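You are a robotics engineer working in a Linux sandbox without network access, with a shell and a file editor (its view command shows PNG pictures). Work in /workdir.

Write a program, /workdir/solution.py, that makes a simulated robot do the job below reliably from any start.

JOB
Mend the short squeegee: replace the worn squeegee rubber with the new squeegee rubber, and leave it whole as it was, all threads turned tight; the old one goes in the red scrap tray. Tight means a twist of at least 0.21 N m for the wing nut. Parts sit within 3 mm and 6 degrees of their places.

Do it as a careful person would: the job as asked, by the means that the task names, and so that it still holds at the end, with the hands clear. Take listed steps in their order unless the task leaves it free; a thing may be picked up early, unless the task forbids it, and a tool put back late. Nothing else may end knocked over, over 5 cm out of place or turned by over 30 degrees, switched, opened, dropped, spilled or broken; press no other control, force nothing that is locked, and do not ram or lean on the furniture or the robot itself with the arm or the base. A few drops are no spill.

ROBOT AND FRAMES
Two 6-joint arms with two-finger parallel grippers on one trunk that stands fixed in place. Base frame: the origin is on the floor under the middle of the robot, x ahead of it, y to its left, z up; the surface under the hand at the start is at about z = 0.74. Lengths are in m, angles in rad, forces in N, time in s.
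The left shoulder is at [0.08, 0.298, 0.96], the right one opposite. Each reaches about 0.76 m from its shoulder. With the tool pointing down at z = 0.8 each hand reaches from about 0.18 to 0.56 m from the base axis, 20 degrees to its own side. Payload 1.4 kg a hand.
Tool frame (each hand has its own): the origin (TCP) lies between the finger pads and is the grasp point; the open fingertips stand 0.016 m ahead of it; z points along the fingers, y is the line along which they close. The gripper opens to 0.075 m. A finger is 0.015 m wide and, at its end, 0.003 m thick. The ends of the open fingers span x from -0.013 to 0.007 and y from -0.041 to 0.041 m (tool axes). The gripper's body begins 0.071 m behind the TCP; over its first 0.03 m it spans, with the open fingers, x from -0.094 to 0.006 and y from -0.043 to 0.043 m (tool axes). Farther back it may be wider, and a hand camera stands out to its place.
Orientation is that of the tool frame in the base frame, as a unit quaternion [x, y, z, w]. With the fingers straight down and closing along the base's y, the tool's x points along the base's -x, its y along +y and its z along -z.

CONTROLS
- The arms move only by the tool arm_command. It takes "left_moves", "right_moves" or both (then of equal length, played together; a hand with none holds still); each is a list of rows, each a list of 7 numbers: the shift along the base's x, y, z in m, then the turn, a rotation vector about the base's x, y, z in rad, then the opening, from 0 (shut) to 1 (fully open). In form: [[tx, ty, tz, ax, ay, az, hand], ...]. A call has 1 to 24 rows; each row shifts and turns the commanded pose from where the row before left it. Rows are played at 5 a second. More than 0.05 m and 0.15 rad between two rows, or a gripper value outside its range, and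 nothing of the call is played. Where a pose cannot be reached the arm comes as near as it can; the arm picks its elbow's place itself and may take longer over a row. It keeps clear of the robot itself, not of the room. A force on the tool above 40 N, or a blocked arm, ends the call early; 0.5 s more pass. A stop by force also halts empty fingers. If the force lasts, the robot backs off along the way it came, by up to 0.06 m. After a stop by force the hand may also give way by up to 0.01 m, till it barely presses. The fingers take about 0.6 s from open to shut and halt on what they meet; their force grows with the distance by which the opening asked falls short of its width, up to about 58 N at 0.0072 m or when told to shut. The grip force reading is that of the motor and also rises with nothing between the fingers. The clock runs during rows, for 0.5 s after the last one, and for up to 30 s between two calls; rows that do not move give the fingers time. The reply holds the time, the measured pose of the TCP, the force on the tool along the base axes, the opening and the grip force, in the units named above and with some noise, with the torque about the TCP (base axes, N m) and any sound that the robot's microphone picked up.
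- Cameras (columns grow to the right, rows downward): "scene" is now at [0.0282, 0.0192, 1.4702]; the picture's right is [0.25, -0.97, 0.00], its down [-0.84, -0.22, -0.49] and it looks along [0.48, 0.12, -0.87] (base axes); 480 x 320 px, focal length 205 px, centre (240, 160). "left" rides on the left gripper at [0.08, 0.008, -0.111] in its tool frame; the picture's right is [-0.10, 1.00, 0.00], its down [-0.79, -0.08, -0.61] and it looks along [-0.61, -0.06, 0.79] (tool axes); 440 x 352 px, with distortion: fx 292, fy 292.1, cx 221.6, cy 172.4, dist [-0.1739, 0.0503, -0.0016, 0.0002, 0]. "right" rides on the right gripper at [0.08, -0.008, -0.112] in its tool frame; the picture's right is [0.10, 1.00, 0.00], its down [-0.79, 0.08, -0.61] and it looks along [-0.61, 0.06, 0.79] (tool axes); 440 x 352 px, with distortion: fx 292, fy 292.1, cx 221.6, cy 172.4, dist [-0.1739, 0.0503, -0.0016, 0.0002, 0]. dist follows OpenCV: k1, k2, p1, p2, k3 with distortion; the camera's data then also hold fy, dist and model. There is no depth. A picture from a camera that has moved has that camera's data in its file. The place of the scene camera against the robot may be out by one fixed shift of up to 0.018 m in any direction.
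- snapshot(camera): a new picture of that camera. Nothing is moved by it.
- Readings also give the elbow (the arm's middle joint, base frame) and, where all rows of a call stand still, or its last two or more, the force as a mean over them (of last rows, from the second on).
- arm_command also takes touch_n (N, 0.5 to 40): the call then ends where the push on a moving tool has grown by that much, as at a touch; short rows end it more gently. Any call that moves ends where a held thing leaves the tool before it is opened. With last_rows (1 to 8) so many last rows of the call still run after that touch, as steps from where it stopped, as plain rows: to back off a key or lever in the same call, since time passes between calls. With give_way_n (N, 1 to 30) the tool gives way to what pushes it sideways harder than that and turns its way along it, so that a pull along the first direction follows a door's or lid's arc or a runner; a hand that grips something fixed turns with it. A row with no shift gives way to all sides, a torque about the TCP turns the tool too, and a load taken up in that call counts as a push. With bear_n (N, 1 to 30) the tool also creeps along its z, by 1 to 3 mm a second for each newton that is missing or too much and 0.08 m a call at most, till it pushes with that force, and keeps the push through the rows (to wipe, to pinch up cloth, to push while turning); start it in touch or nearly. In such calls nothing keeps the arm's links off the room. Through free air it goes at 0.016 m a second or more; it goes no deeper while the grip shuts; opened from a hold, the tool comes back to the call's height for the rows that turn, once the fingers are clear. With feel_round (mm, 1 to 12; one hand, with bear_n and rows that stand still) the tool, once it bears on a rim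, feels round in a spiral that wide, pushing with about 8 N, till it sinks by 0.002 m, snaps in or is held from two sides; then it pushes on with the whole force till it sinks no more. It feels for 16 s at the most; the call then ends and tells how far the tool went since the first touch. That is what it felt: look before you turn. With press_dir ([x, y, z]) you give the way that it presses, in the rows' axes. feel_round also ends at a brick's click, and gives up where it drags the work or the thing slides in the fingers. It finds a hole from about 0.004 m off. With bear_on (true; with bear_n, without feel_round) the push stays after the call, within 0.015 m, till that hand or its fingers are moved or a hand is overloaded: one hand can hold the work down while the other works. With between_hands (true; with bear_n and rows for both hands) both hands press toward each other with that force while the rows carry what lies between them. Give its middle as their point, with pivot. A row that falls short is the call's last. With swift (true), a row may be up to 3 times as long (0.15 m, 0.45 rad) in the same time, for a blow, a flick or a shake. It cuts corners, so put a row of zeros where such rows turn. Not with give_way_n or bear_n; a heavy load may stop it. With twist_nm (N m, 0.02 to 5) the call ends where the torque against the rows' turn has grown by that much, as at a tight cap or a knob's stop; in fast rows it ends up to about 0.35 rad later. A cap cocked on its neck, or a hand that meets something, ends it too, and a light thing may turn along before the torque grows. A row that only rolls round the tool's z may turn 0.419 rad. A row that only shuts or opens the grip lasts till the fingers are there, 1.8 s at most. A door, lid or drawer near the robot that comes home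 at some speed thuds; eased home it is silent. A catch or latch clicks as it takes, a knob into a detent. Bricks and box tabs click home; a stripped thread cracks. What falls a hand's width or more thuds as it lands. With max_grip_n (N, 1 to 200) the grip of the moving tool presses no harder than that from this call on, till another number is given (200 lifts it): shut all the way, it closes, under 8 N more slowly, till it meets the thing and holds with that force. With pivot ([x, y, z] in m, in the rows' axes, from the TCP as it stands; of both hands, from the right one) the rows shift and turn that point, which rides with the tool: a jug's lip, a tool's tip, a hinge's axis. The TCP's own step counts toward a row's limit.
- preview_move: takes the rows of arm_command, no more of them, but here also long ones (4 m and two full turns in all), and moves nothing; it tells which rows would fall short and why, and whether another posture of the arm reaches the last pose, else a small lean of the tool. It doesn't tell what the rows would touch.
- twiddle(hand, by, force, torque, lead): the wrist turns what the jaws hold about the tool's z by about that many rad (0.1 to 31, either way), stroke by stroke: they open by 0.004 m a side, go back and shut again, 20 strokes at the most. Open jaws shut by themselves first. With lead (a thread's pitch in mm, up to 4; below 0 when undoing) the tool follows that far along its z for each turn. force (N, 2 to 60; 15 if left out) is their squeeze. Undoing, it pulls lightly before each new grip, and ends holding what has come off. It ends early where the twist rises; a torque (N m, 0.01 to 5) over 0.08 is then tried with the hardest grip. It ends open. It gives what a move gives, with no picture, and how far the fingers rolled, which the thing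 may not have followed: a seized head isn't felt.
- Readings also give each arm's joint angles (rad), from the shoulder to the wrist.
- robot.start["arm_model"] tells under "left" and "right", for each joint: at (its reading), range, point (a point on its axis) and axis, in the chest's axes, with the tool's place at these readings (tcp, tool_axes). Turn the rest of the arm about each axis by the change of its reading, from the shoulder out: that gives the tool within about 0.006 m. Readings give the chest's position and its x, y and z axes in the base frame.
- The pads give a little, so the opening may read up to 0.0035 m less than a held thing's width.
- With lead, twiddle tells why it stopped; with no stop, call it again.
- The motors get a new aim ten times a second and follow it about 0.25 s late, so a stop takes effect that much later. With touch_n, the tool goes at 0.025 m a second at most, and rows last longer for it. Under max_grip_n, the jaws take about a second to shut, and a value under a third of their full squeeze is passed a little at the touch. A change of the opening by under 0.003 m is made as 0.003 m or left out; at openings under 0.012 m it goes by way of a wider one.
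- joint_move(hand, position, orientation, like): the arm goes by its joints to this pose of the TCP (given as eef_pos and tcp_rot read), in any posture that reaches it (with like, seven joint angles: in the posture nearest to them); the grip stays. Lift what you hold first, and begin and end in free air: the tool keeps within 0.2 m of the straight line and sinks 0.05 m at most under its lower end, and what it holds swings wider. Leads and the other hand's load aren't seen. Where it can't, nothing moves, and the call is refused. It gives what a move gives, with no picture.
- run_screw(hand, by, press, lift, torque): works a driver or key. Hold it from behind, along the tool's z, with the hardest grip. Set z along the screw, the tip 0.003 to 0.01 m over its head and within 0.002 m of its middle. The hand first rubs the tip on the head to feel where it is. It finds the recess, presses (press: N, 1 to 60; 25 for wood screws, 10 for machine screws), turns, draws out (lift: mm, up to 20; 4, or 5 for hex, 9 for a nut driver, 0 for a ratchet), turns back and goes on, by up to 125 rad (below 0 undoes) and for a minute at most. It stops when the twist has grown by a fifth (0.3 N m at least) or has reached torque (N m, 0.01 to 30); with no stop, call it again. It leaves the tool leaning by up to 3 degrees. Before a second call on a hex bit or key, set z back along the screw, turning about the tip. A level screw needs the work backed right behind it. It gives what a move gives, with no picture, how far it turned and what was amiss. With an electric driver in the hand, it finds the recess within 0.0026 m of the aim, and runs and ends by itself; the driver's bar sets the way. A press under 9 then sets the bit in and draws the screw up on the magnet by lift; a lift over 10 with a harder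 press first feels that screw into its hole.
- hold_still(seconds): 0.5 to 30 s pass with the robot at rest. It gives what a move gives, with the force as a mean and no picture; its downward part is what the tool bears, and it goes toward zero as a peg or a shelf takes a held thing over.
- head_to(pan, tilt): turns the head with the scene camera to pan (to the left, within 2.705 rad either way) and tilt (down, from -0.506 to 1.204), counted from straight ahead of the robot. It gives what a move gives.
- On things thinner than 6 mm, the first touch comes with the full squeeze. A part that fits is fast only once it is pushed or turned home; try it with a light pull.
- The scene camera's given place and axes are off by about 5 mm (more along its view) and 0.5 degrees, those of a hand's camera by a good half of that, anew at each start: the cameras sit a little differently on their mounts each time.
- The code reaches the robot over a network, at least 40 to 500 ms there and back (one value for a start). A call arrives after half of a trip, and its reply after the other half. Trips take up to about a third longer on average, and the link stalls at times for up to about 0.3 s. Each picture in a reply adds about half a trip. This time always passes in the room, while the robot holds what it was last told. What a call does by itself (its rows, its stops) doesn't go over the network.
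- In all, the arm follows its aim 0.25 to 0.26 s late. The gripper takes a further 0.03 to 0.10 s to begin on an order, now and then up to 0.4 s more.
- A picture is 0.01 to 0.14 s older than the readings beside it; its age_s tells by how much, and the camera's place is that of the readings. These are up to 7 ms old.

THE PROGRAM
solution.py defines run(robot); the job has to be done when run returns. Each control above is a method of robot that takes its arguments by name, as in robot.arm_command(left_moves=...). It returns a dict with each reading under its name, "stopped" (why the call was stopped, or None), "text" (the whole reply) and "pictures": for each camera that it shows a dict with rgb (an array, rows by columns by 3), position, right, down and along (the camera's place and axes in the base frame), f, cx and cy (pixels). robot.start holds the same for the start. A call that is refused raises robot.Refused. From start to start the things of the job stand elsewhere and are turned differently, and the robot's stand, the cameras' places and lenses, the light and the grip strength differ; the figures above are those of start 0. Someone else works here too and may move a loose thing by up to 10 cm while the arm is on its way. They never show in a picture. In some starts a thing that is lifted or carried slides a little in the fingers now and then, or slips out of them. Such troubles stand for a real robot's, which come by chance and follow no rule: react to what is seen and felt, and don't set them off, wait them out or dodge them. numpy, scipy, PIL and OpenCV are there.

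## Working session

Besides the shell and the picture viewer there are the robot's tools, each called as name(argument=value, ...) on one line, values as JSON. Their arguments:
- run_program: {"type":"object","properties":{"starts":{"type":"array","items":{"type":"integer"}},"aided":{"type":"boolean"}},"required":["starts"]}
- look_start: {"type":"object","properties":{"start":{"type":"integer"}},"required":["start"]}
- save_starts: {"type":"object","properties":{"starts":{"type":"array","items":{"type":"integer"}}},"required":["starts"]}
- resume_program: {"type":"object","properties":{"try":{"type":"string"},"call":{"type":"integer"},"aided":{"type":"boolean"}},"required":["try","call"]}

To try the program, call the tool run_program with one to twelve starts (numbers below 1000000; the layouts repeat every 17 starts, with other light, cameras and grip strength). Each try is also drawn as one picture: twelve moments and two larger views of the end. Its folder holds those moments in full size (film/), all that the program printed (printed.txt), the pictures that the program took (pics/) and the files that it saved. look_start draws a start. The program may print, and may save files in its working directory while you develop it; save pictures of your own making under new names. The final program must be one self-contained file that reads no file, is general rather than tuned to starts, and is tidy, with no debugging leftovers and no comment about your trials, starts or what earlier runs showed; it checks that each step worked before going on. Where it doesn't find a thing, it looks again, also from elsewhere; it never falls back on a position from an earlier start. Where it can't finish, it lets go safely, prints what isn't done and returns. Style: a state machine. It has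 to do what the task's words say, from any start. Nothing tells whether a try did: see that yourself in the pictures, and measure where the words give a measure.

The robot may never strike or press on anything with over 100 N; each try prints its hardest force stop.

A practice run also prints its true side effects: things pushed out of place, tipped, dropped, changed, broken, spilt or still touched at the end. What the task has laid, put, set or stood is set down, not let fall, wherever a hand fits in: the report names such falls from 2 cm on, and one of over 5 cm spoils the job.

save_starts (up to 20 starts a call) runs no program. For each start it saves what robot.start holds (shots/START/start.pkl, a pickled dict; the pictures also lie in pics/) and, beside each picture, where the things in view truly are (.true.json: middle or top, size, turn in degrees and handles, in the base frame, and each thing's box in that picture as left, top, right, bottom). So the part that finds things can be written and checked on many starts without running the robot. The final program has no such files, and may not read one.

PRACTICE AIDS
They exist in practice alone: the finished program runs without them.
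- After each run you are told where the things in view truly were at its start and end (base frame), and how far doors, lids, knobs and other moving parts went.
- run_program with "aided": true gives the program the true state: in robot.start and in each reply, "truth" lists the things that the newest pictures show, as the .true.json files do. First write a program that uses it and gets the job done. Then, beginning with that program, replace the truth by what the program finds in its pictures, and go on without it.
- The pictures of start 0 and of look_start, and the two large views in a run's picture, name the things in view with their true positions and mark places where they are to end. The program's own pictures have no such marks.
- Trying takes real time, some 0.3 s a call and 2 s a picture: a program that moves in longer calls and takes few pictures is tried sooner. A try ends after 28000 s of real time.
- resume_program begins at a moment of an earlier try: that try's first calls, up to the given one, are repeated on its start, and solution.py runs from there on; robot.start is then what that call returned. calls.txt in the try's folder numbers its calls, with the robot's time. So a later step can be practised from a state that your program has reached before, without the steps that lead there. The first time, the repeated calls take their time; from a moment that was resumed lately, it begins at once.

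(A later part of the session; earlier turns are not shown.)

```bash
cd /workdir; cat src/g_job.py
```

```text
# ---------------------------------------------------------------- handling

class Handling(Cell):
    """Finding, taking, carrying and setting down parts, and turning nuts."""
    FEELERS = np.array([(0, 0), (0, 0), (0, 0), (0, 1), (0, -1), (1, 0), (-1, 0), (0, 2), (0, -2)]) * 0.001

    def __init__(self, robot):
        super().__init__(robot)
        self.holder = Holder()
        self.bar = Slab("clamp bar", "dark", BAR_HALF, 0.0, RUBBER_TOP)
        self.old = Slab("worn rubber", "orange", RUBBER_HALF, RUBBER_HOLE_X, PLATE_TOP)
        self.new = Slab("new rubber", "green", RUBBER_HALF, RUBBER_HOLE_X)
        self.tray = Tray()
        self.nuts = [Nut(1), Nut(-1)]
        self.nuts[0].twin, self.nuts[1].twin = self.nuts[::-1]

    # -- finding

    def find(self, part, holding=None):
        """Looks for a part from more and more places round where it was last seen."""
        grid = [np.array([x, y]) for x in (-0.17, -0.08, 0.02) for y in np.arange(-0.3, 0.31, 0.1)]
        for place in [part.T[:2, 3]] + sorted(grid, key=lambda p: np.linalg.norm(p - part.T[:2, 3]))[:12]:
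            if holding:
                hand, pose = holding, np.r_[place, holding.pose[2:]]
            else:
                hand = min(self.hands, key=lambda h: np.linalg.norm(place - h.shoulder()[:2]) + 0.04 * h.parked)
                pose = np.r_[min(place[0], 0.05), place[1], 0.1, hand.bearing(place), LEAN]
            self.travel(hand, self.within_reach(hand, pose), None if holding else FULL_OPEN)
            if part.spot([self.look_past_load(hand)], 0.14 + np.linalg.norm(place - part.T[:2, 3])):
                return
        raise Trouble(f"the {part.name} was not found")

    def look_past_load(self, hand):
        view = self.look(hand)
        if hand.load:
            hand.load.follow(view)
            view.hidden = view.hidden | hand.load.cover(view)
        return view

    def room(self, part, T, share=1.0):
        """The gap between the nearest other thing and the open fingers round the part at T, over that share of its length."""
        def spine(thing, F, span=1.0):
            if isinstance(thing, Nut):
                return F[None, :2, 3]
            return apply(F @ thing.middle, np.outer(np.linspace(-span, span, 17), thing.half * (0, 1, 0)))[:, :2]

        others = [(spine(p, p.T), p.opening / 2) for p in (self.bar, self.old, self.new, self.tray, *self.nuts) if p is not part]
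        others += [(spine(self.bar, frame((x, 0, 0))), 0.025) for x in (-RUBBER_HOLE_X, HANDLE_X)]
        own = spine(part, T, share)[:, None]
        return min(np.linalg.norm(own - points, axis=-1).min() - half for points, half in others) - part.opening / 2

    def free_places(self, part):
        """Frames on the bare board before the squeegee, clear of the other parts, the handiest first.

        Nuts go to the outer row, so that the long parts need not pass over them."""
        if isinstance(part, Nut):
            wish = OUTER_ROW, 0.06 * part.end
            places = [frame((x, y, 0)) for x in (OUTER_ROW, INNER_ROW) for y in np.arange(-0.18, 0.19, 0.03)]
        else:
            wish = INNER_ROW, 0.0
            places = [frame((x - part.middle[0, 3], y, 0)) for x in (INNER_ROW, OUTER_ROW) for y in np.arange(-0.24, 0.25, 0.04)]
        return sorted((T for T in places if self.room(part, T) > 0.008), key=lambda T: np.linalg.norm(T[:2, 3] - wish))

    # -- taking

    def holding(self, part):
        return next((hand for hand in self.hands if hand.load is part), None)

    def goal_for(self, grip, part, goal):
        """A nut may face any way at its goal: it is turned to suit the wrist."""
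        if isinstance(part, Nut):
            return flat_frame(*goal[:3, 3], grip.hand.bearing(goal[:3, 3]) - grip.angle)
        return goal

    def plan(self, part, T, goal):
        """The best grip for bringing the part from T to goal, or None."""
        def ease(grip):
            ends = (T, self.goal_for(grip, part, goal))
            poses = [grip.pose(F, up) for F in ends for up in (0, max(0.0, CARRY_HEIGHT - F[2, 3]))]
            return min(0.14, *(grip.hand.margin(p) for p in poses))

        grips = [(grip, ease(grip)) for hand in self.hands for grip in part.grips(hand)]
        grips = [(grip, spare - grip.cost - 0.015 * grip.hand.parked) for grip, spare in grips if spare > 0.0]
        return max(grips, key=lambda g: g[1], default=(None,))[0]

    def close_in(self, grip, part):
        """Brings the open fingers round the part, looking on the way. Tells whether the part stayed where it was."""
        hand, tolerance = grip.hand, np.array([0.002, 0.002, 0.0014])
        self.travel(hand, grip.pose(part.T, part.height + 0.018), part.opening)
        earlier = []
        for k, above in enumerate([part.height + 0.003] + [0] * 9):
            before, view = part.T, self.look(hand)
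            if not part.spot(earlier + [view]):
                self.find(part)
                return False
            if k < 2 and isinstance(part, Nut):
                earlier = [view]
            pose = grip.pose(part.T, above)
            off = gap(hand.frame_of(pose), view.tool)
            if apart(part.T, before) > 0.008:
                return False
            if k > 1 and (abs(off[:3]) < tolerance * (1 + (k - 2) / 8)).all():
                return True
            if k > 1 and hand.force[2] > HARD_PUSH and off[2] < -0.002:
                self.keep_place(hand)
                self.draw_clear(part)
                return False
            self.check(hand, hand.correct(pose, np.array([0.7, 0.7, 0.8]) / max(1, k / 4)))
        raise Trouble(f"the fingers did not get round the {part.name}")

    def draw_clear(self, part):
        """Makes room for the fingers: they hook behind one end of a slab and draw it past what it lies against."""
        def merit(option):
            hook, T = option
            sound = (T @ part.middle)[0, 3] > BOARD_FRONT + 0.03 and min(hook.hand.margin(hook.pose(F)) for F in (part.T, T)) > 0
            return min(self.room(part, T, 0.5), 0.004) - 0.02 * apart(T, part.T) if sound else -1.0

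        if isinstance(part, Nut) or part.T[2, 3] > 0.004:
            raise Trouble(f"something bars the fingers' way to the {part.name}")
        options = [(part.hook(hand, side), part.T @ frame((0, side * far, 0)))
                   for hand in self.hands for side in (-1, 1) for far in np.arange(0.04, 0.15, 0.02)]
        hook, T = max(options, key=merit)
        if merit((hook, T)) == -1.0:
            raise Trouble(f"the {part.name} cannot be drawn clear")
        hand = hook.hand
        self.travel(hand, hook.pose(part.T, 0.025), 0.008)
        self.look(hand)
        if self.lower(hand, hook.pose(part.T)) < 0.003:
            self.check(hand, hand.move(hook.pose(T), pace=0.005, rest=1))
            self.check(hand, hand.move(hook.pose(T) + 0.008 * np.r_[unit(part.T[:3, 3] - T[:3, 3]), 0, 0], rest=1))
            part.T = T
        self.find(part)

    def pick(self, part, goal):
        """Takes the part with a hand that can bring it to goal, and lifts it. Returns that hand."""
        if self.holding(part):
            return self.holding(part)
        for _ in range(6):
            if part.lost:
                self.find(part)
            grip = self.plan(part, part.T, goal)
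            if grip is None:
                self.hand_over(part, goal)
            elif self.close_in(grip, part):
                break
        else:
            raise Trouble(f"the {part.name} could not be taken")
        hand = grip.hand
        self.check(hand, hand.jaws(0, max_grip_n=FULL_GRIP))
        if not hand.spans(part):
            raise Trouble(f"the grip missed the {part.name}")
        part.take(self.look(hand))
        hand.load = part
        self.keep_place(hand)
        self.rise(hand, CARRY_HEIGHT + GRIP_HEIGHT)
        return hand

    def keep_place(self, hand):
        """Makes the place where the tool has come to rest its commanded one, with no push to either side."""
        hand.pose = np.r_[hand.where()[:3, 3], hand.pose[3:]]
        hand.trim = np.r_[-hand.unread[:3], hand.trim[3:]]

    def hand_over(self, part, goal):
        """Brings a part to a place from which the other hand can take it on to goal."""
        for place in self.free_places(part):
            if self.plan(part, part.T, place) and self.plan(part, place, goal):
                return self.set_down(self.pick(part, place), place)
        raise Trouble(f"the {part.name} is out of reach")

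    # -- placing

    def pose_for(self, hand, goal, z=None):
        """The hand's pose that puts its load at goal, or over it at the height z."""
        part = hand.load
        goal = flat_frame(*goal[:2, 3], goal[2, 3] if z is None else z, yaw_of(goal))
        if isinstance(part, Nut):
            goal = flat_frame(*goal[:3, 3], hand.bearing(goal[:3, 3]) - yaw_of(inv(part.held)))
        return pose_of(goal @ inv(part.held), hand.bearing(goal[:3, 3]))

    def let_go(self, hand):
        part, hand.load = hand.load, None
        part.T = level(hand.where() @ part.held)
        self.keep_place(hand)
        self.check(hand, hand.jaws(hand.width + 0.011))
        self.check(hand, hand.move(hand.shifted(z=0.012), pace=0.003, rest=1))
        return part

    def set_down(self, hand, goal):
        """Carries the load to goal, lowers it until it rests, and lets go."""
        part = hand.load
        self.travel(hand, self.pose_for(hand, goal, goal[2, 3] + 0.025))
        known = part.follow(self.look(hand)) and hand.spans(part)
        self.check(hand, hand.correct(self.pose_for(hand, goal, goal[2, 3] + 0.012)))
        self.check(hand, hand.correct(self.pose_for(hand, goal, goal[2, 3] + (0.005 if known else 0.011))))
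        self.lower(hand, self.pose_for(hand, goal, goal[2, 3] - 0.0015))
        self.let_go(hand)
        part.T = flat_frame(*part.T[:2, 3], goal[2, 3], yaw_of(part.T))
        if not part.spot([self.look(hand)]):
            part.lost = True

    def set_aside(self, part):
        hand = self.holding(part)
        for place in self.free_places(part):
            if hand.margin(self.pose_for(hand, place)) > 0.02 if hand else part.lost or self.plan(part, part.T, place):
                return self.set_down(self.pick(part, place), place)
        raise Trouble(f"there is no free place for the {part.name}")

    def measure_studs(self, hand, end, foot):
        """Finds the stud at that end, or both for 0, from across and from along the squeegee."""
        for height in (0.07, 0.085):
            views = []
            for yaw in (0, -hand.sign * np.pi / 2):
                self.travel(hand, self.within_reach(hand, (0, end * STUD_Y, height, yaw, LEAN)), FULL_OPEN)
                views.append(self.look(hand))
            if all(view.sure for view in views) and self.holder.spot(views, (end,) if end else (-1, 1), foot):
                return
        raise Trouble("the studs were not made out")

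    def enter_studs(self, hand, end):
        """Brings the holes of the load onto the tops of the studs; where it lands on them, it tries again a little aside."""
        part = hand.load
        for feeler in self.FEELERS:
            goal = self.holder.stud(end) @ frame((*feeler, 0))
            self.rise(hand, CARRY_HEIGHT + GRIP_HEIGHT)
            self.check(hand, hand.move(self.pose_for(hand, goal, STUD_TOP + 0.016), pace=0.004))
            self.check(hand, hand.move(self.pose_for(hand, goal, STUD_TOP + 0.011), pace=0.004, rest=2))
            for z in (0.008, 0.0045, 0.0015, -0.003):
                if not part.follow(self.look(hand)) and z > 0.004 or not hand.spans(part):
                    return False
                if hand.force[2] > HARD_PUSH:
                    break
                self.check(hand, hand.correct(self.pose_for(hand, goal, STUD_TOP + z), (0.8, 0.8, 0.8)))
            if self.lower(hand, self.pose_for(hand, goal, STUD_TOP - 0.005)) < 0.003:
                hand.pose[:2] -= feeler
                return True
        return False

    def slide_home(self, hand, end, seat):
        """Lowers the load down the studs; while it catches on their collars, it is eased up and lowered a little aside.

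        Returns how far above its seat it stays."""
        part = hand.load
        for k in range(8):
            aside = 0.0005 * np.sqrt(k) * np.array([np.cos(2.4 * k), np.sin(2.4 * k), 0])
            goal = self.holder.stud(end) @ flat_frame(*aside, 0.5 * DEG * np.sin(k))
            pose = self.pose_for(hand, goal, seat - 0.0015)
            if k:
                self.keep_place(hand)
                self.check(hand, hand.move(hand.shifted(z=0.005), rest=1))
                self.check(hand, hand.correct(np.r_[pose[:2], hand.pose[2], pose[3:]], (0.8, 0.8, 0)))
            self.lower(hand, pose)
            part.follow(self.look(hand))
            short = apply(part.T, part.holes)[:, 2].max() - seat
            if short < 0.004:
                break
        return short

    def put_on_studs(self, part, end, seat):
        """Lowers a part over the stud at that end, or over both for 0, until it rests at the height seat."""
        if not self.holding(part):
            grip = self.plan(part, part.T, self.holder.stud(end, seat))
            self.measure_studs(grip.hand if grip else min(self.hands, key=lambda h: h.parked), end, min(seat, BAR_TOP))
        hand = self.pick(part, self.holder.stud(end, seat))
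        if not end:
            self.travel(hand, self.pose_for(hand, self.holder.stud(0) @ frame((-0.04, 0, 0)), CARRY_HEIGHT))
            part.follow(self.look(hand))
        self.travel(hand, self.pose_for(hand, self.holder.stud(end), CARRY_HEIGHT))
        if not self.enter_studs(hand, end):
            self.set_aside(part)
            raise Trouble(f"the {part.name} did not go onto the studs and was set down")
        if self.slide_home(hand, end, seat) > 0.012:
            raise Trouble(f"the {part.name} sticks on the studs")
        self.let_go(hand)
        part.T = flat_frame(*self.holder.stud(end)[:2, 3], seat, yaw_of(part.T))
        return hand

    def press_down(self, hand, part, seat):
        """Presses a slab that hangs on the studs down with the fingertips, nearer to the stud at which it is higher."""
        heights, lookout = apply(part.T, part.holes)[:, 2], np.r_[hand.pose[:2], STUD_TOP, hand.pose[3:]]
        point = apply(self.holder.T, (0.002, np.clip(5 * (heights[1] - heights[0]), -0.015, 0.015), heights.max() + part.height))
        self.travel(hand, np.r_[point + (0, 0, 0.015), hand.pose[3:]], 0.004)
        self.look(hand)
        self.check(hand, hand.correct(np.r_[point + (0, 0, 0.006), hand.pose[3:]]))
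        self.lower(hand, np.r_[point[:2], seat + part.height - 0.002, hand.pose[3:]])
        self.travel(hand, lookout, part.opening)

    # -- turning nuts

    def turning_hand(self, nut):
        def ease(hand):
            p = self.holder.stud(nut.end, THREAD_START)[:3, 3]
            margins = [hand.margin(np.r_[p, hand.bearing(p) + a, LEAN]) for a in (-np.pi / 2, 0, np.pi / 2)]
            return min(0.14, *margins) - 0.015 * hand.parked

        return max(self.hands, key=ease)

    def nut_pose(self, hand, nut, angle, above=0.0):
        """The hand's pose at the nut on its stud, turned by angle from the middle of the wrist's range."""
        x, y, z = nut.T[:3, 3]
        return np.array([x, y, max(z + 0.004, BAR_TOP + 0.0055) + above, hand.bearing(nut.T[:3, 3]) + angle, LEAN])

    def gauge(self, hand, nut):
        """Measures how high a nut sits on its stud and how its wings stand, from two sides.

        Returns the wrist's own friction in turning clockwise from the one to the other."""
        self.travel_short(hand, self.nut_pose(hand, nut, np.pi / 3, 0.018))
        views, drag = [self.look(hand)], []
        for angle in (0, -np.pi / 6, -np.pi / 3):
            self.check(hand, hand.move(self.nut_pose(hand, nut, angle, 0.018), rest=2))
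            drag.append(hand.twisting())
        views.append(self.look(hand))
        T = flat_frame(*self.holder.stud(nut.end)[:2, 3], (BAR_TOP + THREAD_START) / 2, yaw_of(nut.T))
        T, fit = nut.match(views, T, 0.003, np.pi / 2, 0.004)
        if fit < 0.22:
            raise Trouble("the wing nut was not seen on its stud")
        nut.T = T
        nut.wound = T[2, 3] if T[2, 3] < THREAD_START - 0.0007 else max(nut.wound, min(T[2, 3], THREAD_START))
        return np.mean(drag)

    def travel_short(self, hand, pose):
        """Goes to a pose above a nut, directly where the hand is at that nut already."""
        if hand.parked or np.linalg.norm(hand.pose[:2] - pose[:2]) > 0.012:
            return self.travel(hand, pose, SWING_OPEN)
        self.ease_open(hand, SWING_OPEN)
        self.check(hand, hand.move(np.r_[pose[:3], hand.pose[3:]], pace=0.006))
        self.check(hand, hand.move(pose, spin=0.3, rest=1))

    def ease_open(self, hand, opening):
        """Takes the push off whatever the fingers grip, and opens them."""
        self.keep_place(hand)
        self.check(hand, hand.move(hand.shifted(z=-0.001)))
        self.check(hand, hand.jaws(opening, max_grip_n=FULL_GRIP))

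    def strokes(self, hand, nut, sense, count):
        """Grips a nut by its hub count times over, and yields each time the angle by which the wrist can turn it.

        The sense is 1 for undoing and -1 for doing up. The hand bears down, and grips hard only where the nut may be
        tight, so that the squeegee stays flat in its cleats."""
        begin = np.clip(wrap(sense * (yaw_of(nut.T) - hand.bearing(nut.T[:3, 3])) + 0.2, np.pi) - 0.2, -np.pi / 2, np.pi / 2)
        self.check(hand, hand.move(self.nut_pose(hand, nut, sense * begin, 0.018), spin=0.3))
        self.check(hand, hand.move(self.nut_pose(hand, nut, sense * begin, 0.008), pace=0.004, rest=1))
        self.look(hand)
        self.check(hand, hand.correct(self.nut_pose(hand, nut, sense * begin)))
        trim = hand.trim
        for k in range(count):
            pose = self.nut_pose(hand, nut, sense * begin)
            if k:
                self.ease_open(hand, SWING_OPEN)
                above = self.nut_pose(hand, nut, sense * begin, 0.005 - trim[2])
                way = np.r_[above[:3], hand.pose[3:]], above, pose
                self.check(hand, hand.move(*way, trim=trim, pace=0.004, spin=0.35, rest=2))
            self.settle(hand, pose)
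            trim = hand.trim
            self.check(hand, hand.jaws(0, max_grip_n=FULL_GRIP if nut.T[2, 3] < BAR_TOP + PITCH else LIGHT_GRIP))
            if not hand.spans(nut):
                raise Trouble("the grip missed the hub of the wing nut")
            self.keep_place(hand)
            self.check(hand, hand.move(hand.shifted(z=-BEAR_DOWN)))
            yield np.pi / 2 - begin
            begin = -np.pi / 2

    def settle(self, hand, pose):
        """Corrects the hand's place until it is close enough to pose for a grip."""
        for k in range(9):
            off = abs(hand.miss()[:3]) / (0.0018, 0.0018, 0.0013)
            if off.max() < 1 + k / 10:
                return
            if off.max() > 7:
                break
            self.check(hand, hand.correct(pose, np.array([0.7, 0.7, 0.8]) / (1 + k / 6)))
        raise Trouble("the hand did not come to rest at the wing nut")

    def swing(self, hand, nut, angle, **options):
        """Turns the gripped nut about its stud, and follows its thread. Returns why it ended early, or None."""
        arm, climb, start = hand.where()[:3, 3] - nut.T[:3, 3], angle * PITCH / (2 * np.pi), hand.pose
        poses = [start + np.r_[(turn((0, 0, s * angle)) - np.eye(3)) @ arm + (0, 0, s * climb), s * angle, 0]
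                 for s in np.linspace(0, 1, int(abs(angle) / 0.7) + 2)[1:]]
        why = hand.move(*poses, **options)
        nut.wound = (nut.wound if angle > 0 else nut.T[2, 3]) + (hand.pose[3] - start[3]) * PITCH / (2 * np.pi)
        nut.T = flat_frame(*nut.T[:2, 3], np.clip(nut.wound, BAR_TOP, THREAD_START), hand.pose[3])
        return why

    def undo(self, hand, nut, height):
        """Undoes a nut by half turns until it is wound up to that height."""
        for angle in self.strokes(hand, nut, 1, 20):
            self.check(hand, self.swing(hand, nut, angle, spin=0.33, rest=1))
            if nut.wound > height:
                break

    def run_down(self, hand, nut, count):
        """Does a nut up briskly by half turns. Tells whether it ran freely."""
        return not any(self.swing(hand, nut, -angle, spin=0.3, rest=1, twist_nm=TIGHT * 0.8)
                       for angle in self.strokes(hand, nut, -1, count))

    def tighten(self, hand, nut, drag):
        """Does a nut up in steps that grow shorter as the twist rises. Tells whether it became tight."""
        spare = TIGHT / 4
        for left in self.strokes(hand, nut, -1, 5):
            while left > 1e-6:
                step = min(left, np.clip(0.9 * spare / NUT_STIFFNESS + 2 * DEG, 4 * DEG, 35 * DEG))
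                self.check(hand, self.swing(hand, nut, -step, rest=2))
                left, spare = left - step, min(TIGHT + drag - hand.twisting(), spare + 0.12)
                if spare < 0:
                    print(f"the wing nut holds a twist of {hand.twisting() - drag:.2f} N m")
                    return True
        return False


# ---------------------------------------------------------------- the job

class Job(Handling):
    """The state machine. Each state does one step, checks it, and names the next state."""
    STEPS = {"survey_bench": "find the squeegee and the parts", "unscrew_nut": "unscrew the wing nuts",
             "remove_nut": "take the wing nuts off", "remove_bar": "take the clamp bar off",
             "scrap_old": "put the worn rubber in the scrap tray", "fit_new": "fit the new rubber",
             "fit_bar": "put the clamp bar back", "fit_nut": "put the wing nuts back",
             "tighten_nut": "tighten the wing nuts", "inspect": "check the mended squeegee"}
    TRIES = 8

    def __init__(self, robot):
        super().__init__(robot)
        self.state, self.nut = "survey_bench", self.nuts[0]
        self.mended = False
        self.tries = Counter()
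        # A picture that cannot be evaluated fails its step like any other trouble.
        self.setbacks = (Trouble, robot.Refused, ValueError, IndexError, cv2.error)

    def run(self):
        while self.state in self.STEPS and self.tries[self.state, self.nut.end] < self.TRIES:
            self.step()
        self.finish()

    def step(self):
        self.tries[self.state, self.nut.end] += 1
        print(f"step: {self.STEPS[self.state]}")
        try:
            self.state = getattr(self, self.state)()
        except self.setbacks as trouble:
            print(f"failed: {trouble}")
            for hand in self.hands:
                self.attempt(self.free_hand, hand)

    def attempt(self, action, hand):
        try:
            action(hand)
        except self.setbacks as trouble:
            print(f"the {hand.side} hand: {trouble}")

    def free_hand(self, hand):
        """Frees a hand that has no load from whatever it grips, and takes it up."""
        if not hand.load and hand.opening < 0.01:
            self.ease_open(hand, min(FULL_OPEN, max(hand.width + 0.012, 0.03)))
        self.rise(hand, CARRY_HEIGHT + GRIP_HEIGHT)

    def unload_here(self, hand):
        """Lowers the load until it rests on whatever is under it, and lets go."""
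        self.lower(hand, np.r_[hand.pose[:2], BENCH_TOP, hand.pose[3:]])
        self.let_go(hand)

    def finish(self):
        """Leaves the hands empty and clear, and tells how far the job has got."""
        for hand in self.hands:
            for unload in (lambda h: self.set_aside(h.load), self.unload_here):
                if hand.load:
                    self.attempt(unload, hand)
            if not hand.parked:
                self.attempt(self.park, hand)
        if self.state == "done":
            print("done: the new rubber is clamped, both wing nuts are tight, and the worn rubber is in the scrap tray")
        else:
            print("not done: " + "; ".join(self.STEPS[name] for name in self.steps_left()))

    def steps_left(self):
        names = list(self.STEPS)
        if self.mended:
            return list(dict.fromkeys([self.state, "inspect"]))
        other_nut_waits = (self.state, self.nut) in (("remove_nut", self.nuts[0]), ("tighten_nut", self.nuts[1]))
        return names[names.index(self.state) - other_nut_waits:]

    # -- states

    def survey_bench(self):
        for hand in self.hands:
            hand.forget()
            if self.board.views and not hand.parked:
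                self.park(hand)
        self.board = Board()
        self.find_squeegee_from_afar()
        self.survey()
        for part in (self.new, self.tray):
            part.lost = True
            if not part.spot(self.board.views, 0.36):
                self.find(part)
        return "unscrew_nut"

    def unscrew_nut(self):
        nut = self.nut
        hand = self.turning_hand(nut)
        for _ in range(5):
            self.gauge(hand, nut)
            if nut.wound > THREAD_CLEARED:
                return "remove_nut"
            self.undo(hand, nut, THREAD_CLEARED)
        raise Trouble("the wing nut does not come free")

    def remove_nut(self):
        self.set_aside(self.nut)
        if self.nut is self.nuts[0]:
            self.nut = self.nuts[1]
            return "unscrew_nut"
        return "remove_bar"

    def remove_bar(self):
        self.set_aside(self.bar)
        return "scrap_old"

    def place_in_tray(self):
        T = self.tray.T @ frame((-self.old.middle[0, 3], 0, TRAY_FLOOR))
        return min((T, self.old.turned(T)), key=lambda F: abs(wrap(yaw_of(F) - yaw_of(self.old.T))))

    def scrap_old(self):
        hand = self.pick(self.old, self.place_in_tray())
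        for _ in range(4):
            before, views = self.tray.T, []
            for shift in ((-0.07, 0.04, 0), (0, 0, 0)):
                self.travel(hand, self.within_reach(hand, self.pose_for(hand, frame(shift) @ self.place_in_tray(), CARRY_HEIGHT)))
                views.append(self.look_past_load(hand))
            if not self.tray.spot(views):
                self.find(self.tray, hand)
            elif apart(self.tray.T, before) < 0.01:
                break
        else:
            raise Trouble("the scrap tray was not made out")
        if hand.margin(self.pose_for(hand, self.place_in_tray())) < 0:
            self.set_aside(self.old)
            raise Trouble("the scrap tray is out of reach with this grip")
        self.set_down(hand, self.place_in_tray())
        if not self.tray.holds(self.old):
            raise Trouble("the worn rubber does not lie in the scrap tray")
        return "inspect" if self.mended else "fit_new"

    def fit_slab(self, part, seat):
        """Puts a slab on its seat. A rubber overhangs the holder, and may tip a little until the bar lies on it."""
        hand = self.put_on_studs(part, 0, seat)
        for _ in range(6):
            seen = part.spot([self.look(hand)], 0.03)
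            off = gap(part.T, self.holder.stud(0, seat))
            if not seen or abs(off[:2]).max() > 0.005:
                break
            if (abs(off[2:5]) < (0.004, 3 * DEG, 9 * DEG)).all():
                return
            self.press_down(hand, part, seat)
        raise Trouble(f"the {part.name} does not lie on its seat")

    def fit_new(self):
        self.fit_slab(self.new, PLATE_TOP)
        return "fit_bar"

    def fit_bar(self):
        self.fit_slab(self.bar, RUBBER_TOP)
        self.nut = self.nuts[1]
        return "fit_nut"

    def fit_nut(self):
        self.put_on_studs(self.nut, self.nut.end, THREAD_START)
        return "tighten_nut"

    def tighten_nut(self):
        nut = self.nut
        hand = self.turning_hand(nut)
        drag = self.gauge(hand, nut)
        for _ in range(6):
            free = int((nut.T[2, 3] - BAR_TOP - 0.0007) / PITCH * 2)
            stiff = not self.run_down(hand, nut, free) if free > 1 else self.tighten(hand, nut, drag)
            drag = self.gauge(hand, nut)
            if stiff and nut.T[2, 3] > BAR_TOP + 0.0012:
                self.undo(hand, nut, nut.wound + 2 * PITCH)
                raise Trouble("the wing nut binds before it is down")
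            if stiff and free <= 1:
                self.nut = self.nuts[0]
                return "fit_nut" if nut is self.nuts[1] else "inspect"
        raise Trouble("the wing nut does not become tight")

    def inspect(self):
        self.mended = True
        for part in (self.bar, self.tray, self.old):
            self.find(part)
        if apart(self.bar.T, self.holder.stud(0, RUBBER_TOP)) > 0.008:
            raise Trouble("the squeegee is not where it was")
        return "done" if self.tray.holds(self.old) else "scrap_old"


def run(robot):
    Job(robot).run()
```

```bash
cd /workdir; cat src/f_parts.py
```

```text
# ---------------------------------------------------------------- the parts

def surface(x, y):
    """The height of the bench, the board or the assembled squeegee at these places."""
    squeegee, board = abs(y) < BAR_HALF[1], (BOARD_FRONT < x) & (x < BOARD_BACK) & (abs(y) < BOARD_END)
    return np.select([squeegee & (abs(x) < BAR_HALF[0]), squeegee & (abs(x + RUBBER_HOLE_X) < RUBBER_HALF[0]),
                      squeegee & (0 < x) & (x < HANDLE_X), board], [BAR_TOP, RUBBER_TOP, PLATE_TOP, 0.0], BENCH_TOP)


class Grip:
    """How a hand holds a part: at which point of it, how turned against it, and how leaning."""

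    def __init__(self, hand, point, angle, lean, cost):
        self.hand, self.point, self.angle, self.lean, self.cost = hand, point, angle, lean, cost

    def pose(self, T, above=0.0):
        p = apply(T, self.point) + (0, 0, above)
        return np.r_[p, self.hand.bearing(p) + wrap(yaw_of(T) + self.angle - self.hand.bearing(p)), self.lean]


class Slab:
    """The clamp bar or a rubber. Its frame T lies on its underside, midway between its holes."""
    LYING = np.array([0.004, 0.006, 0.004, 0.06, 0.1, 0.05])
    NUDGED = np.array([0.003, 0.003, 1e-5, 1e-4, 1e-4, 0.03])
    holes = np.array([(0, -STUD_Y, 0), (0, STUD_Y, 0)])

    def __init__(self, name, colour, half, hole_x=0.0, z=0.0):
        self.name, self.colour, self.half = name, colour, half
        self.width, self.height = 2 * half[0], 2 * half[2]
        self.opening = self.width + 0.016
        self.middle = frame((-hole_x, 0, half[2]))
        self.T = frame((0, 0, z))
        self.lost = False
        self.held = None

    def grips(self, hand):
        """Across its width and a little toward the camera, which then sees both ends."""
        ways = (0.018, 10, 0), (0.018, 17, 0.01), (0.03, 17, 0.02), (0.03, 24, 0.03)
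        return [Grip(hand, (self.middle[0, 3], side * offset, GRIP_HEIGHT), -side * np.pi / 2, lean * DEG, cost)
                for side in (-1, 1) for offset, lean, cost in ways]

    def hook(self, hand, side):
        """The fingers behind the end from which they can draw it toward that side."""
        return Grip(hand, (self.middle[0, 3], -side * (self.half[1] + 0.016), GRIP_HEIGHT), -side * np.pi / 2, LEAN, 0)

    def cover(self, view):
        return view.cover(self.T @ self.middle, -self.half - 0.001, self.half + 0.001)

    def shade(self, view):
        """An image that is high on this part."""
        if self.colour == "dark":
            return darkness(view)
        return 200 * (view.greenness + (view.warmth / 2 if self.colour == "orange" else 0))

    def fit(self, views, T, spread, reaches=(10, 8, 6, 4, 2, 2)):
        """The frame near T at which the outline fits the pictures, and the share of it that was found."""
        shots = [(v, self.shade(v), box_shape(v, self.half), v.hidden) for v in views]
        x, share = fit_outline(shots, lambda y: T @ twist(y) @ self.middle, spread, reaches)
        return T @ twist(x), share

    def seek(self, views, z, reach, swing):
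        """The rough frame of the part at the height z, within reach and swing of where it was, and its fit."""
        pattern, top, fit = slab_pattern(self.colour, self.half), self.T @ self.middle, 0.0
        for far, wide, step, notch in ((reach, swing, 0.002, 3 * DEG), (0.006, 3 * DEG, 0.001, DEG)):
            yaws = yaw_of(top) + np.arange(-wide, wide + 1e-6, notch)
            top, fit = find_pattern(views, z + self.height, top[:2, 3], far, yaws, pattern, step)
        return top @ frame((0, 0, -self.half[2])) @ inv(self.middle), fit

    def turned(self, T):
        return T @ self.middle @ flat_frame(0, 0, 0, np.pi) @ inv(self.middle)

    def overlap(self, views, T):
        """How well the part's colour fills its outline at T and ends there, from 0 to 1."""
        filled, whole, box, around = 0, 300, T @ self.middle, self.half + (0.004, 0.02, 0)
        for view in views:
            colour = view.colour(self.colour) * (1 - view.hidden)
            inside = view.cover(box, -self.half, self.half) * (1 - view.hidden)
            filled += (colour * inside).sum()
            whole += np.maximum(inside, colour * view.cover(box, -around, around)).sum()
        return filled / whole

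    def spot(self, views, reach=0.14):
        """Finds the part in the pictures. Tells whether it did."""
        def judge(guess, spread, reaches=(20, 14, 10, 6, 4, 2, 2), bonus=0.0):
            T, share = self.fit(views, guess, spread, reaches)
            overlap = self.overlap(views, T)
            on_bench = (T @ self.middle)[0, 3] > BOARD_FRONT - 0.01 and T[2, 3] > -0.015
            return T, (share + overlap + bonus) * (share > 0.45 and overlap > 0.4 and on_bench)

        near, fit = self.seek(views, self.T[2, 3], 0.012, 6 * DEG)
        found = [(None, 0)]
        if not self.lost:
            found += [judge(self.T, self.LYING, (10, 8, 6, 4, 2, 2), 0.05), judge(near, self.LYING)]
        if max(score for _, score in found) < 1.4 or self.seek(views, self.T[2, 3], reach, np.pi / 2)[1] > fit + 0.1:
            for z in (0.0, 0.008, 0.016, 0.03):
                rough, fit = self.seek(views, z, reach, np.pi / 2)
                if fit > 0.35:
                    found.append(judge(rough, self.LYING * 2))
        T, score = max(found, key=lambda f: f[1])
        if not score:
            return False
        if self.middle[0, 3] and (self.lost or apart(T, self.T) > 0.02):
            T = min((T, self.turned(T)), key=lambda F: self.light_in_holes(views, F))
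        self.T, self.lost = T, False
        return True

    def light_in_holes(self, views, T):
        holes = apply(T, self.holes + (0, 0, self.height - 0.001))
        return sum(sample(cv2.erode(v.lightness, disk(2)), v.pixels(holes)[None]).sum() for v in views)

    def take(self, view):
        """Notes how the part sits in the fingers that have just shut on it."""
        floor = min((0.0, 0.008, PLATE_TOP, RUBBER_TOP), key=lambda z: abs(z - self.T[2, 3]))
        if tilt_of(self.T) < 2 * DEG and abs(floor - self.T[2, 3]) < 0.002:
            self.T, _ = self.fit([view], flat_frame(*self.T[:2, 3], floor, yaw_of(self.T)), self.NUDGED)
        else:
            self.T, _ = self.fit([view], self.T, self.LYING)
        self.held = inv(view.tool) @ self.T

    def edges(self, eye):
        """The edges of its top, of its holes and of the end that faces eye."""
        (x, y, _), m, top = self.half, self.middle[0, 3], self.height
        ends = (-1, top), (1, top), (np.sign(eye[1]), 0)
        return np.vstack([line_edges((m - x, s * y, z), (m + x, s * y, z), 10) for s, z in ends]
                         + [line_edges((m + s * x, -y, top), (m + s * x, y, top), 10) for s in (-1, 1)]
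                         + [circle_edges(0, s * STUD_Y, top, 0.0036, 14) for s in (-1, 1)])

    def follow(self, view):
        """Looks how far the part has sunk and swung between the fingers, and allows for it. Tells whether its seat is known."""
        guess, pivot = view.tool @ self.held, inv(self.held)[:3, 3] + (0, 0, 0.002)
        shots = [(view, self.edges(apply(inv(guess), view.eye)) - np.r_[pivot, 0, 0, 0])]
        steps = 1, 0.002, 0.001, 0.02, 1, 1
        T, fit = match_edges(shots, guess @ frame(pivot), (0, 0, 0.003, 0.25, 0, 0), steps)
        shifted, better = match_edges(shots, guess @ frame(pivot), (0, 0.012, 0.003, 0.25, 0, 0), steps)
        known = fit > max(0.4, better - 0.07)
        if better > 0.4:
            self.held = inv(view.tool) @ (T if known else shifted) @ frame(-pivot)
        self.T = view.tool @ self.held
        return known


class Tray(Slab):
    """The scrap tray. It stands level, and is told by its red silhouette."""

    def __init__(self):
        super().__init__("scrap tray", "red", TRAY_HALF)

    def fit(self, views, T):
        """The frame near T whose box holds all the red, with only red within its rim; and the fit in the worst picture."""
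        seen = [(1 - v.hidden) * (1 - v.colour("orange")) for v in views]
        red = [v.colour("red") * s for v, s in zip(views, seen)]
        other = [s - r for s, r in zip(seen, red)]

        def totals(images, F, foot=0.0, margin=0.0):
            x, y = self.half[:2] + margin
            return np.array([image[v.cover(F, (-x, -y, foot), (x, y, self.height)) > 0].sum() for v, image in zip(views, images)])

        moves = np.stack(np.meshgrid(*[(0, 1, -1)] * 3), -1).reshape(-1, 3)
        for step in (0.016, 0.008, 0.004, 0.002, 0.001):
            for _ in range(12):
                frames = [T @ flat_frame(x, y, 0, 10 * yaw) for x, y, yaw in moves * step]
                gain = np.array([(totals(red, F) - totals(other, F, self.height)).sum() for F in frames])
                best = np.argmax(gain - 3000 * step * abs(moves).sum(1))
                T = frames[best]
                if best == 0:
                    break
        whole = totals(red, T, margin=0.03) + totals(other, T, self.height)
        return T, min((totals(red, T) / np.maximum(whole, 1))[whole > 3000], default=0.0)

    def spot(self, views, reach=0.14):
        T, fit = self.fit(views, self.T)
        if self.lost or fit < 0.8:
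            T, fit = self.fit(views, self.seek(views, 0.0, reach, np.pi / 2)[0])
        if fit > 0.75:
            self.T, self.lost = T, False
        return fit > 0.75

    def holds(self, slab):
        corners = apply(inv(self.T) @ slab.T @ slab.middle, [slab.half * (a, b, 1) for a in (-1, 1) for b in (-1, 1)])
        return not slab.lost and (abs(corners[:, :2]) < self.half[:2]).all() and corners[:, 2].max() < self.height


class Nut:
    """A wing nut. Its frame T lies under its hub, with x along the wings.

    wound is the height that it would have on its stud if the thread had no end."""
    EDGES = nut_edges()
    name, width, height, opening, holes = "wing nut", 0.0125, 0.019, 0.03, np.zeros((1, 3))

    def __init__(self, end):
        self.end = end
        self.T = flat_frame(0, end * STUD_Y, BAR_TOP, np.pi / 2)
        self.wound = BAR_TOP
        self.lost = False
        self.held = self.twin = None

    def grips(self, hand):
        """By the hub, with the wings between the fingers."""
        return [Grip(hand, (0, 0, GRIP_HEIGHT), angle, lean * DEG, cost)
                for angle in (0, np.pi) for lean, cost in ((10, 0), (16, 0.01))]

    def cover(self, view):
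        return view.cover(self.T, (-0.016, -0.007, 0), (0.016, 0.007, self.height))

    def match(self, views, T, reach, swing, rise=0.0):
        return match_edges([(v, self.EDGES) for v in views], T, (*np.broadcast_to(reach, 2), rise, 0, 0, swing),
                           (0.001, 0.001, 0.001, 1, 1, 0.15))

    def hubs(self, view, reach):
        """The likeliest places of a hub that stands on something, away from the studs and the other nut."""
        steps = np.arange(-reach, reach, 0.001)
        x, y = (a.ravel() for a in np.meshgrid(self.T[0, 3] + steps, self.T[1, 3] + steps))
        P = np.c_[x, y, surface(x, y)]
        free = view.inside(view.pixels(P), 12) & (np.linalg.norm(P[:, :2] - self.twin.T[:2, 3], axis=1) > 0.014)
        for stud in Slab.holes + (0, 0, STUD_TOP):
            free &= np.linalg.norm(np.cross(P + (0, 0, HUB_TOP) - stud, unit(stud - view.eye)), axis=1) > 0.004
        frames, fit = np.tile(np.eye(4), (free.sum(), 1, 1)), np.zeros(len(P), np.float32)
        frames[:, :3, 3] = P[free]
        if free.any():
            fit[free] = edge_fit(view, self.EDGES[:44:2], frames)
        peaks = np.flatnonzero((fit == cv2.dilate(fit.reshape(len(steps), -1), disk(5)).ravel()) & (fit > 0.25))
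        return P[peaks[np.argsort(-fit[peaks])][:16]]

    def spot(self, views, reach=0.14):
        """Finds the nut in the pictures: where it was, on its stud, or upright somewhere near."""
        on_stud = flat_frame(0, self.end * STUD_Y, THREAD_START, yaw_of(self.T))
        T, fit = self.match(views, self.T, 0.004, np.pi / 2)
        if self.lost or fit < 0.3:
            found = [self.match(views, on_stud, 0.003, np.pi / 2)]
            found += [self.match(views, flat_frame(*p, yaw_of(self.T)), 0.001, np.pi / 2) for p in self.hubs(views[-1], reach)]
            T, fit = max(found, key=lambda f: f[1])
            if fit < 0.36:
                return False
        self.T, self.lost = T, False
        return True

    def seat(self, view, reach, swing=0.0):
        """The nut's frame between the fingers, sought within reach and swing of where it was taken, and its fit."""
        T = view.tool @ self.held
        edges = held_nut_edges(np.sign(apply(inv(T), view.eye)[0]))
        return match_edges([(view, edges)], T, (reach, 0, 0, 0, swing, 0), (reach / 8, 1, 1, 1, 0.05, 1))

    def take(self, view):
        self.held = inv(view.tool) @ self.T
        self.held[1, 3] = 0
        self.T = self.seat(view, 0.0007)[0]
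        self.held = inv(view.tool) @ self.T

    def follow(self, view):
        """Tells whether the nut still sits in the fingers as it was taken."""
        self.T = view.tool @ self.held
        return self.seat(view, 0.0007)[1] > self.seat(view, 0.005, 0.4)[1] - 0.15


class Holder:
    """The squeegee's holder; it has a little play between its cleats."""

    def __init__(self):
        self.T = np.eye(4)

    def stud(self, end, z=0.0):
        return self.T @ frame((0, end * STUD_Y, z))

    def spot(self, views, ends, foot):
        """Finds the studs that show from the height foot up, in pictures from two sides. Tells whether it did."""
        shots = [(v, np.vstack([stud_edges(v.eye - (0, end * STUD_Y, 0), foot) + (0, end * STUD_Y, 0, 0, 0, 0) for end in ends]))
                 for v in views]
        T, fit = match_edges(shots, np.eye(4), (0.003, 0.003, 0, 0, 0, 0.02 * (len(ends) > 1)), (0.0005, 0.0005, 1, 1, 1, 0.01))
        if fit > 0.25:
            self.T = T
        return fit > 0.25
```

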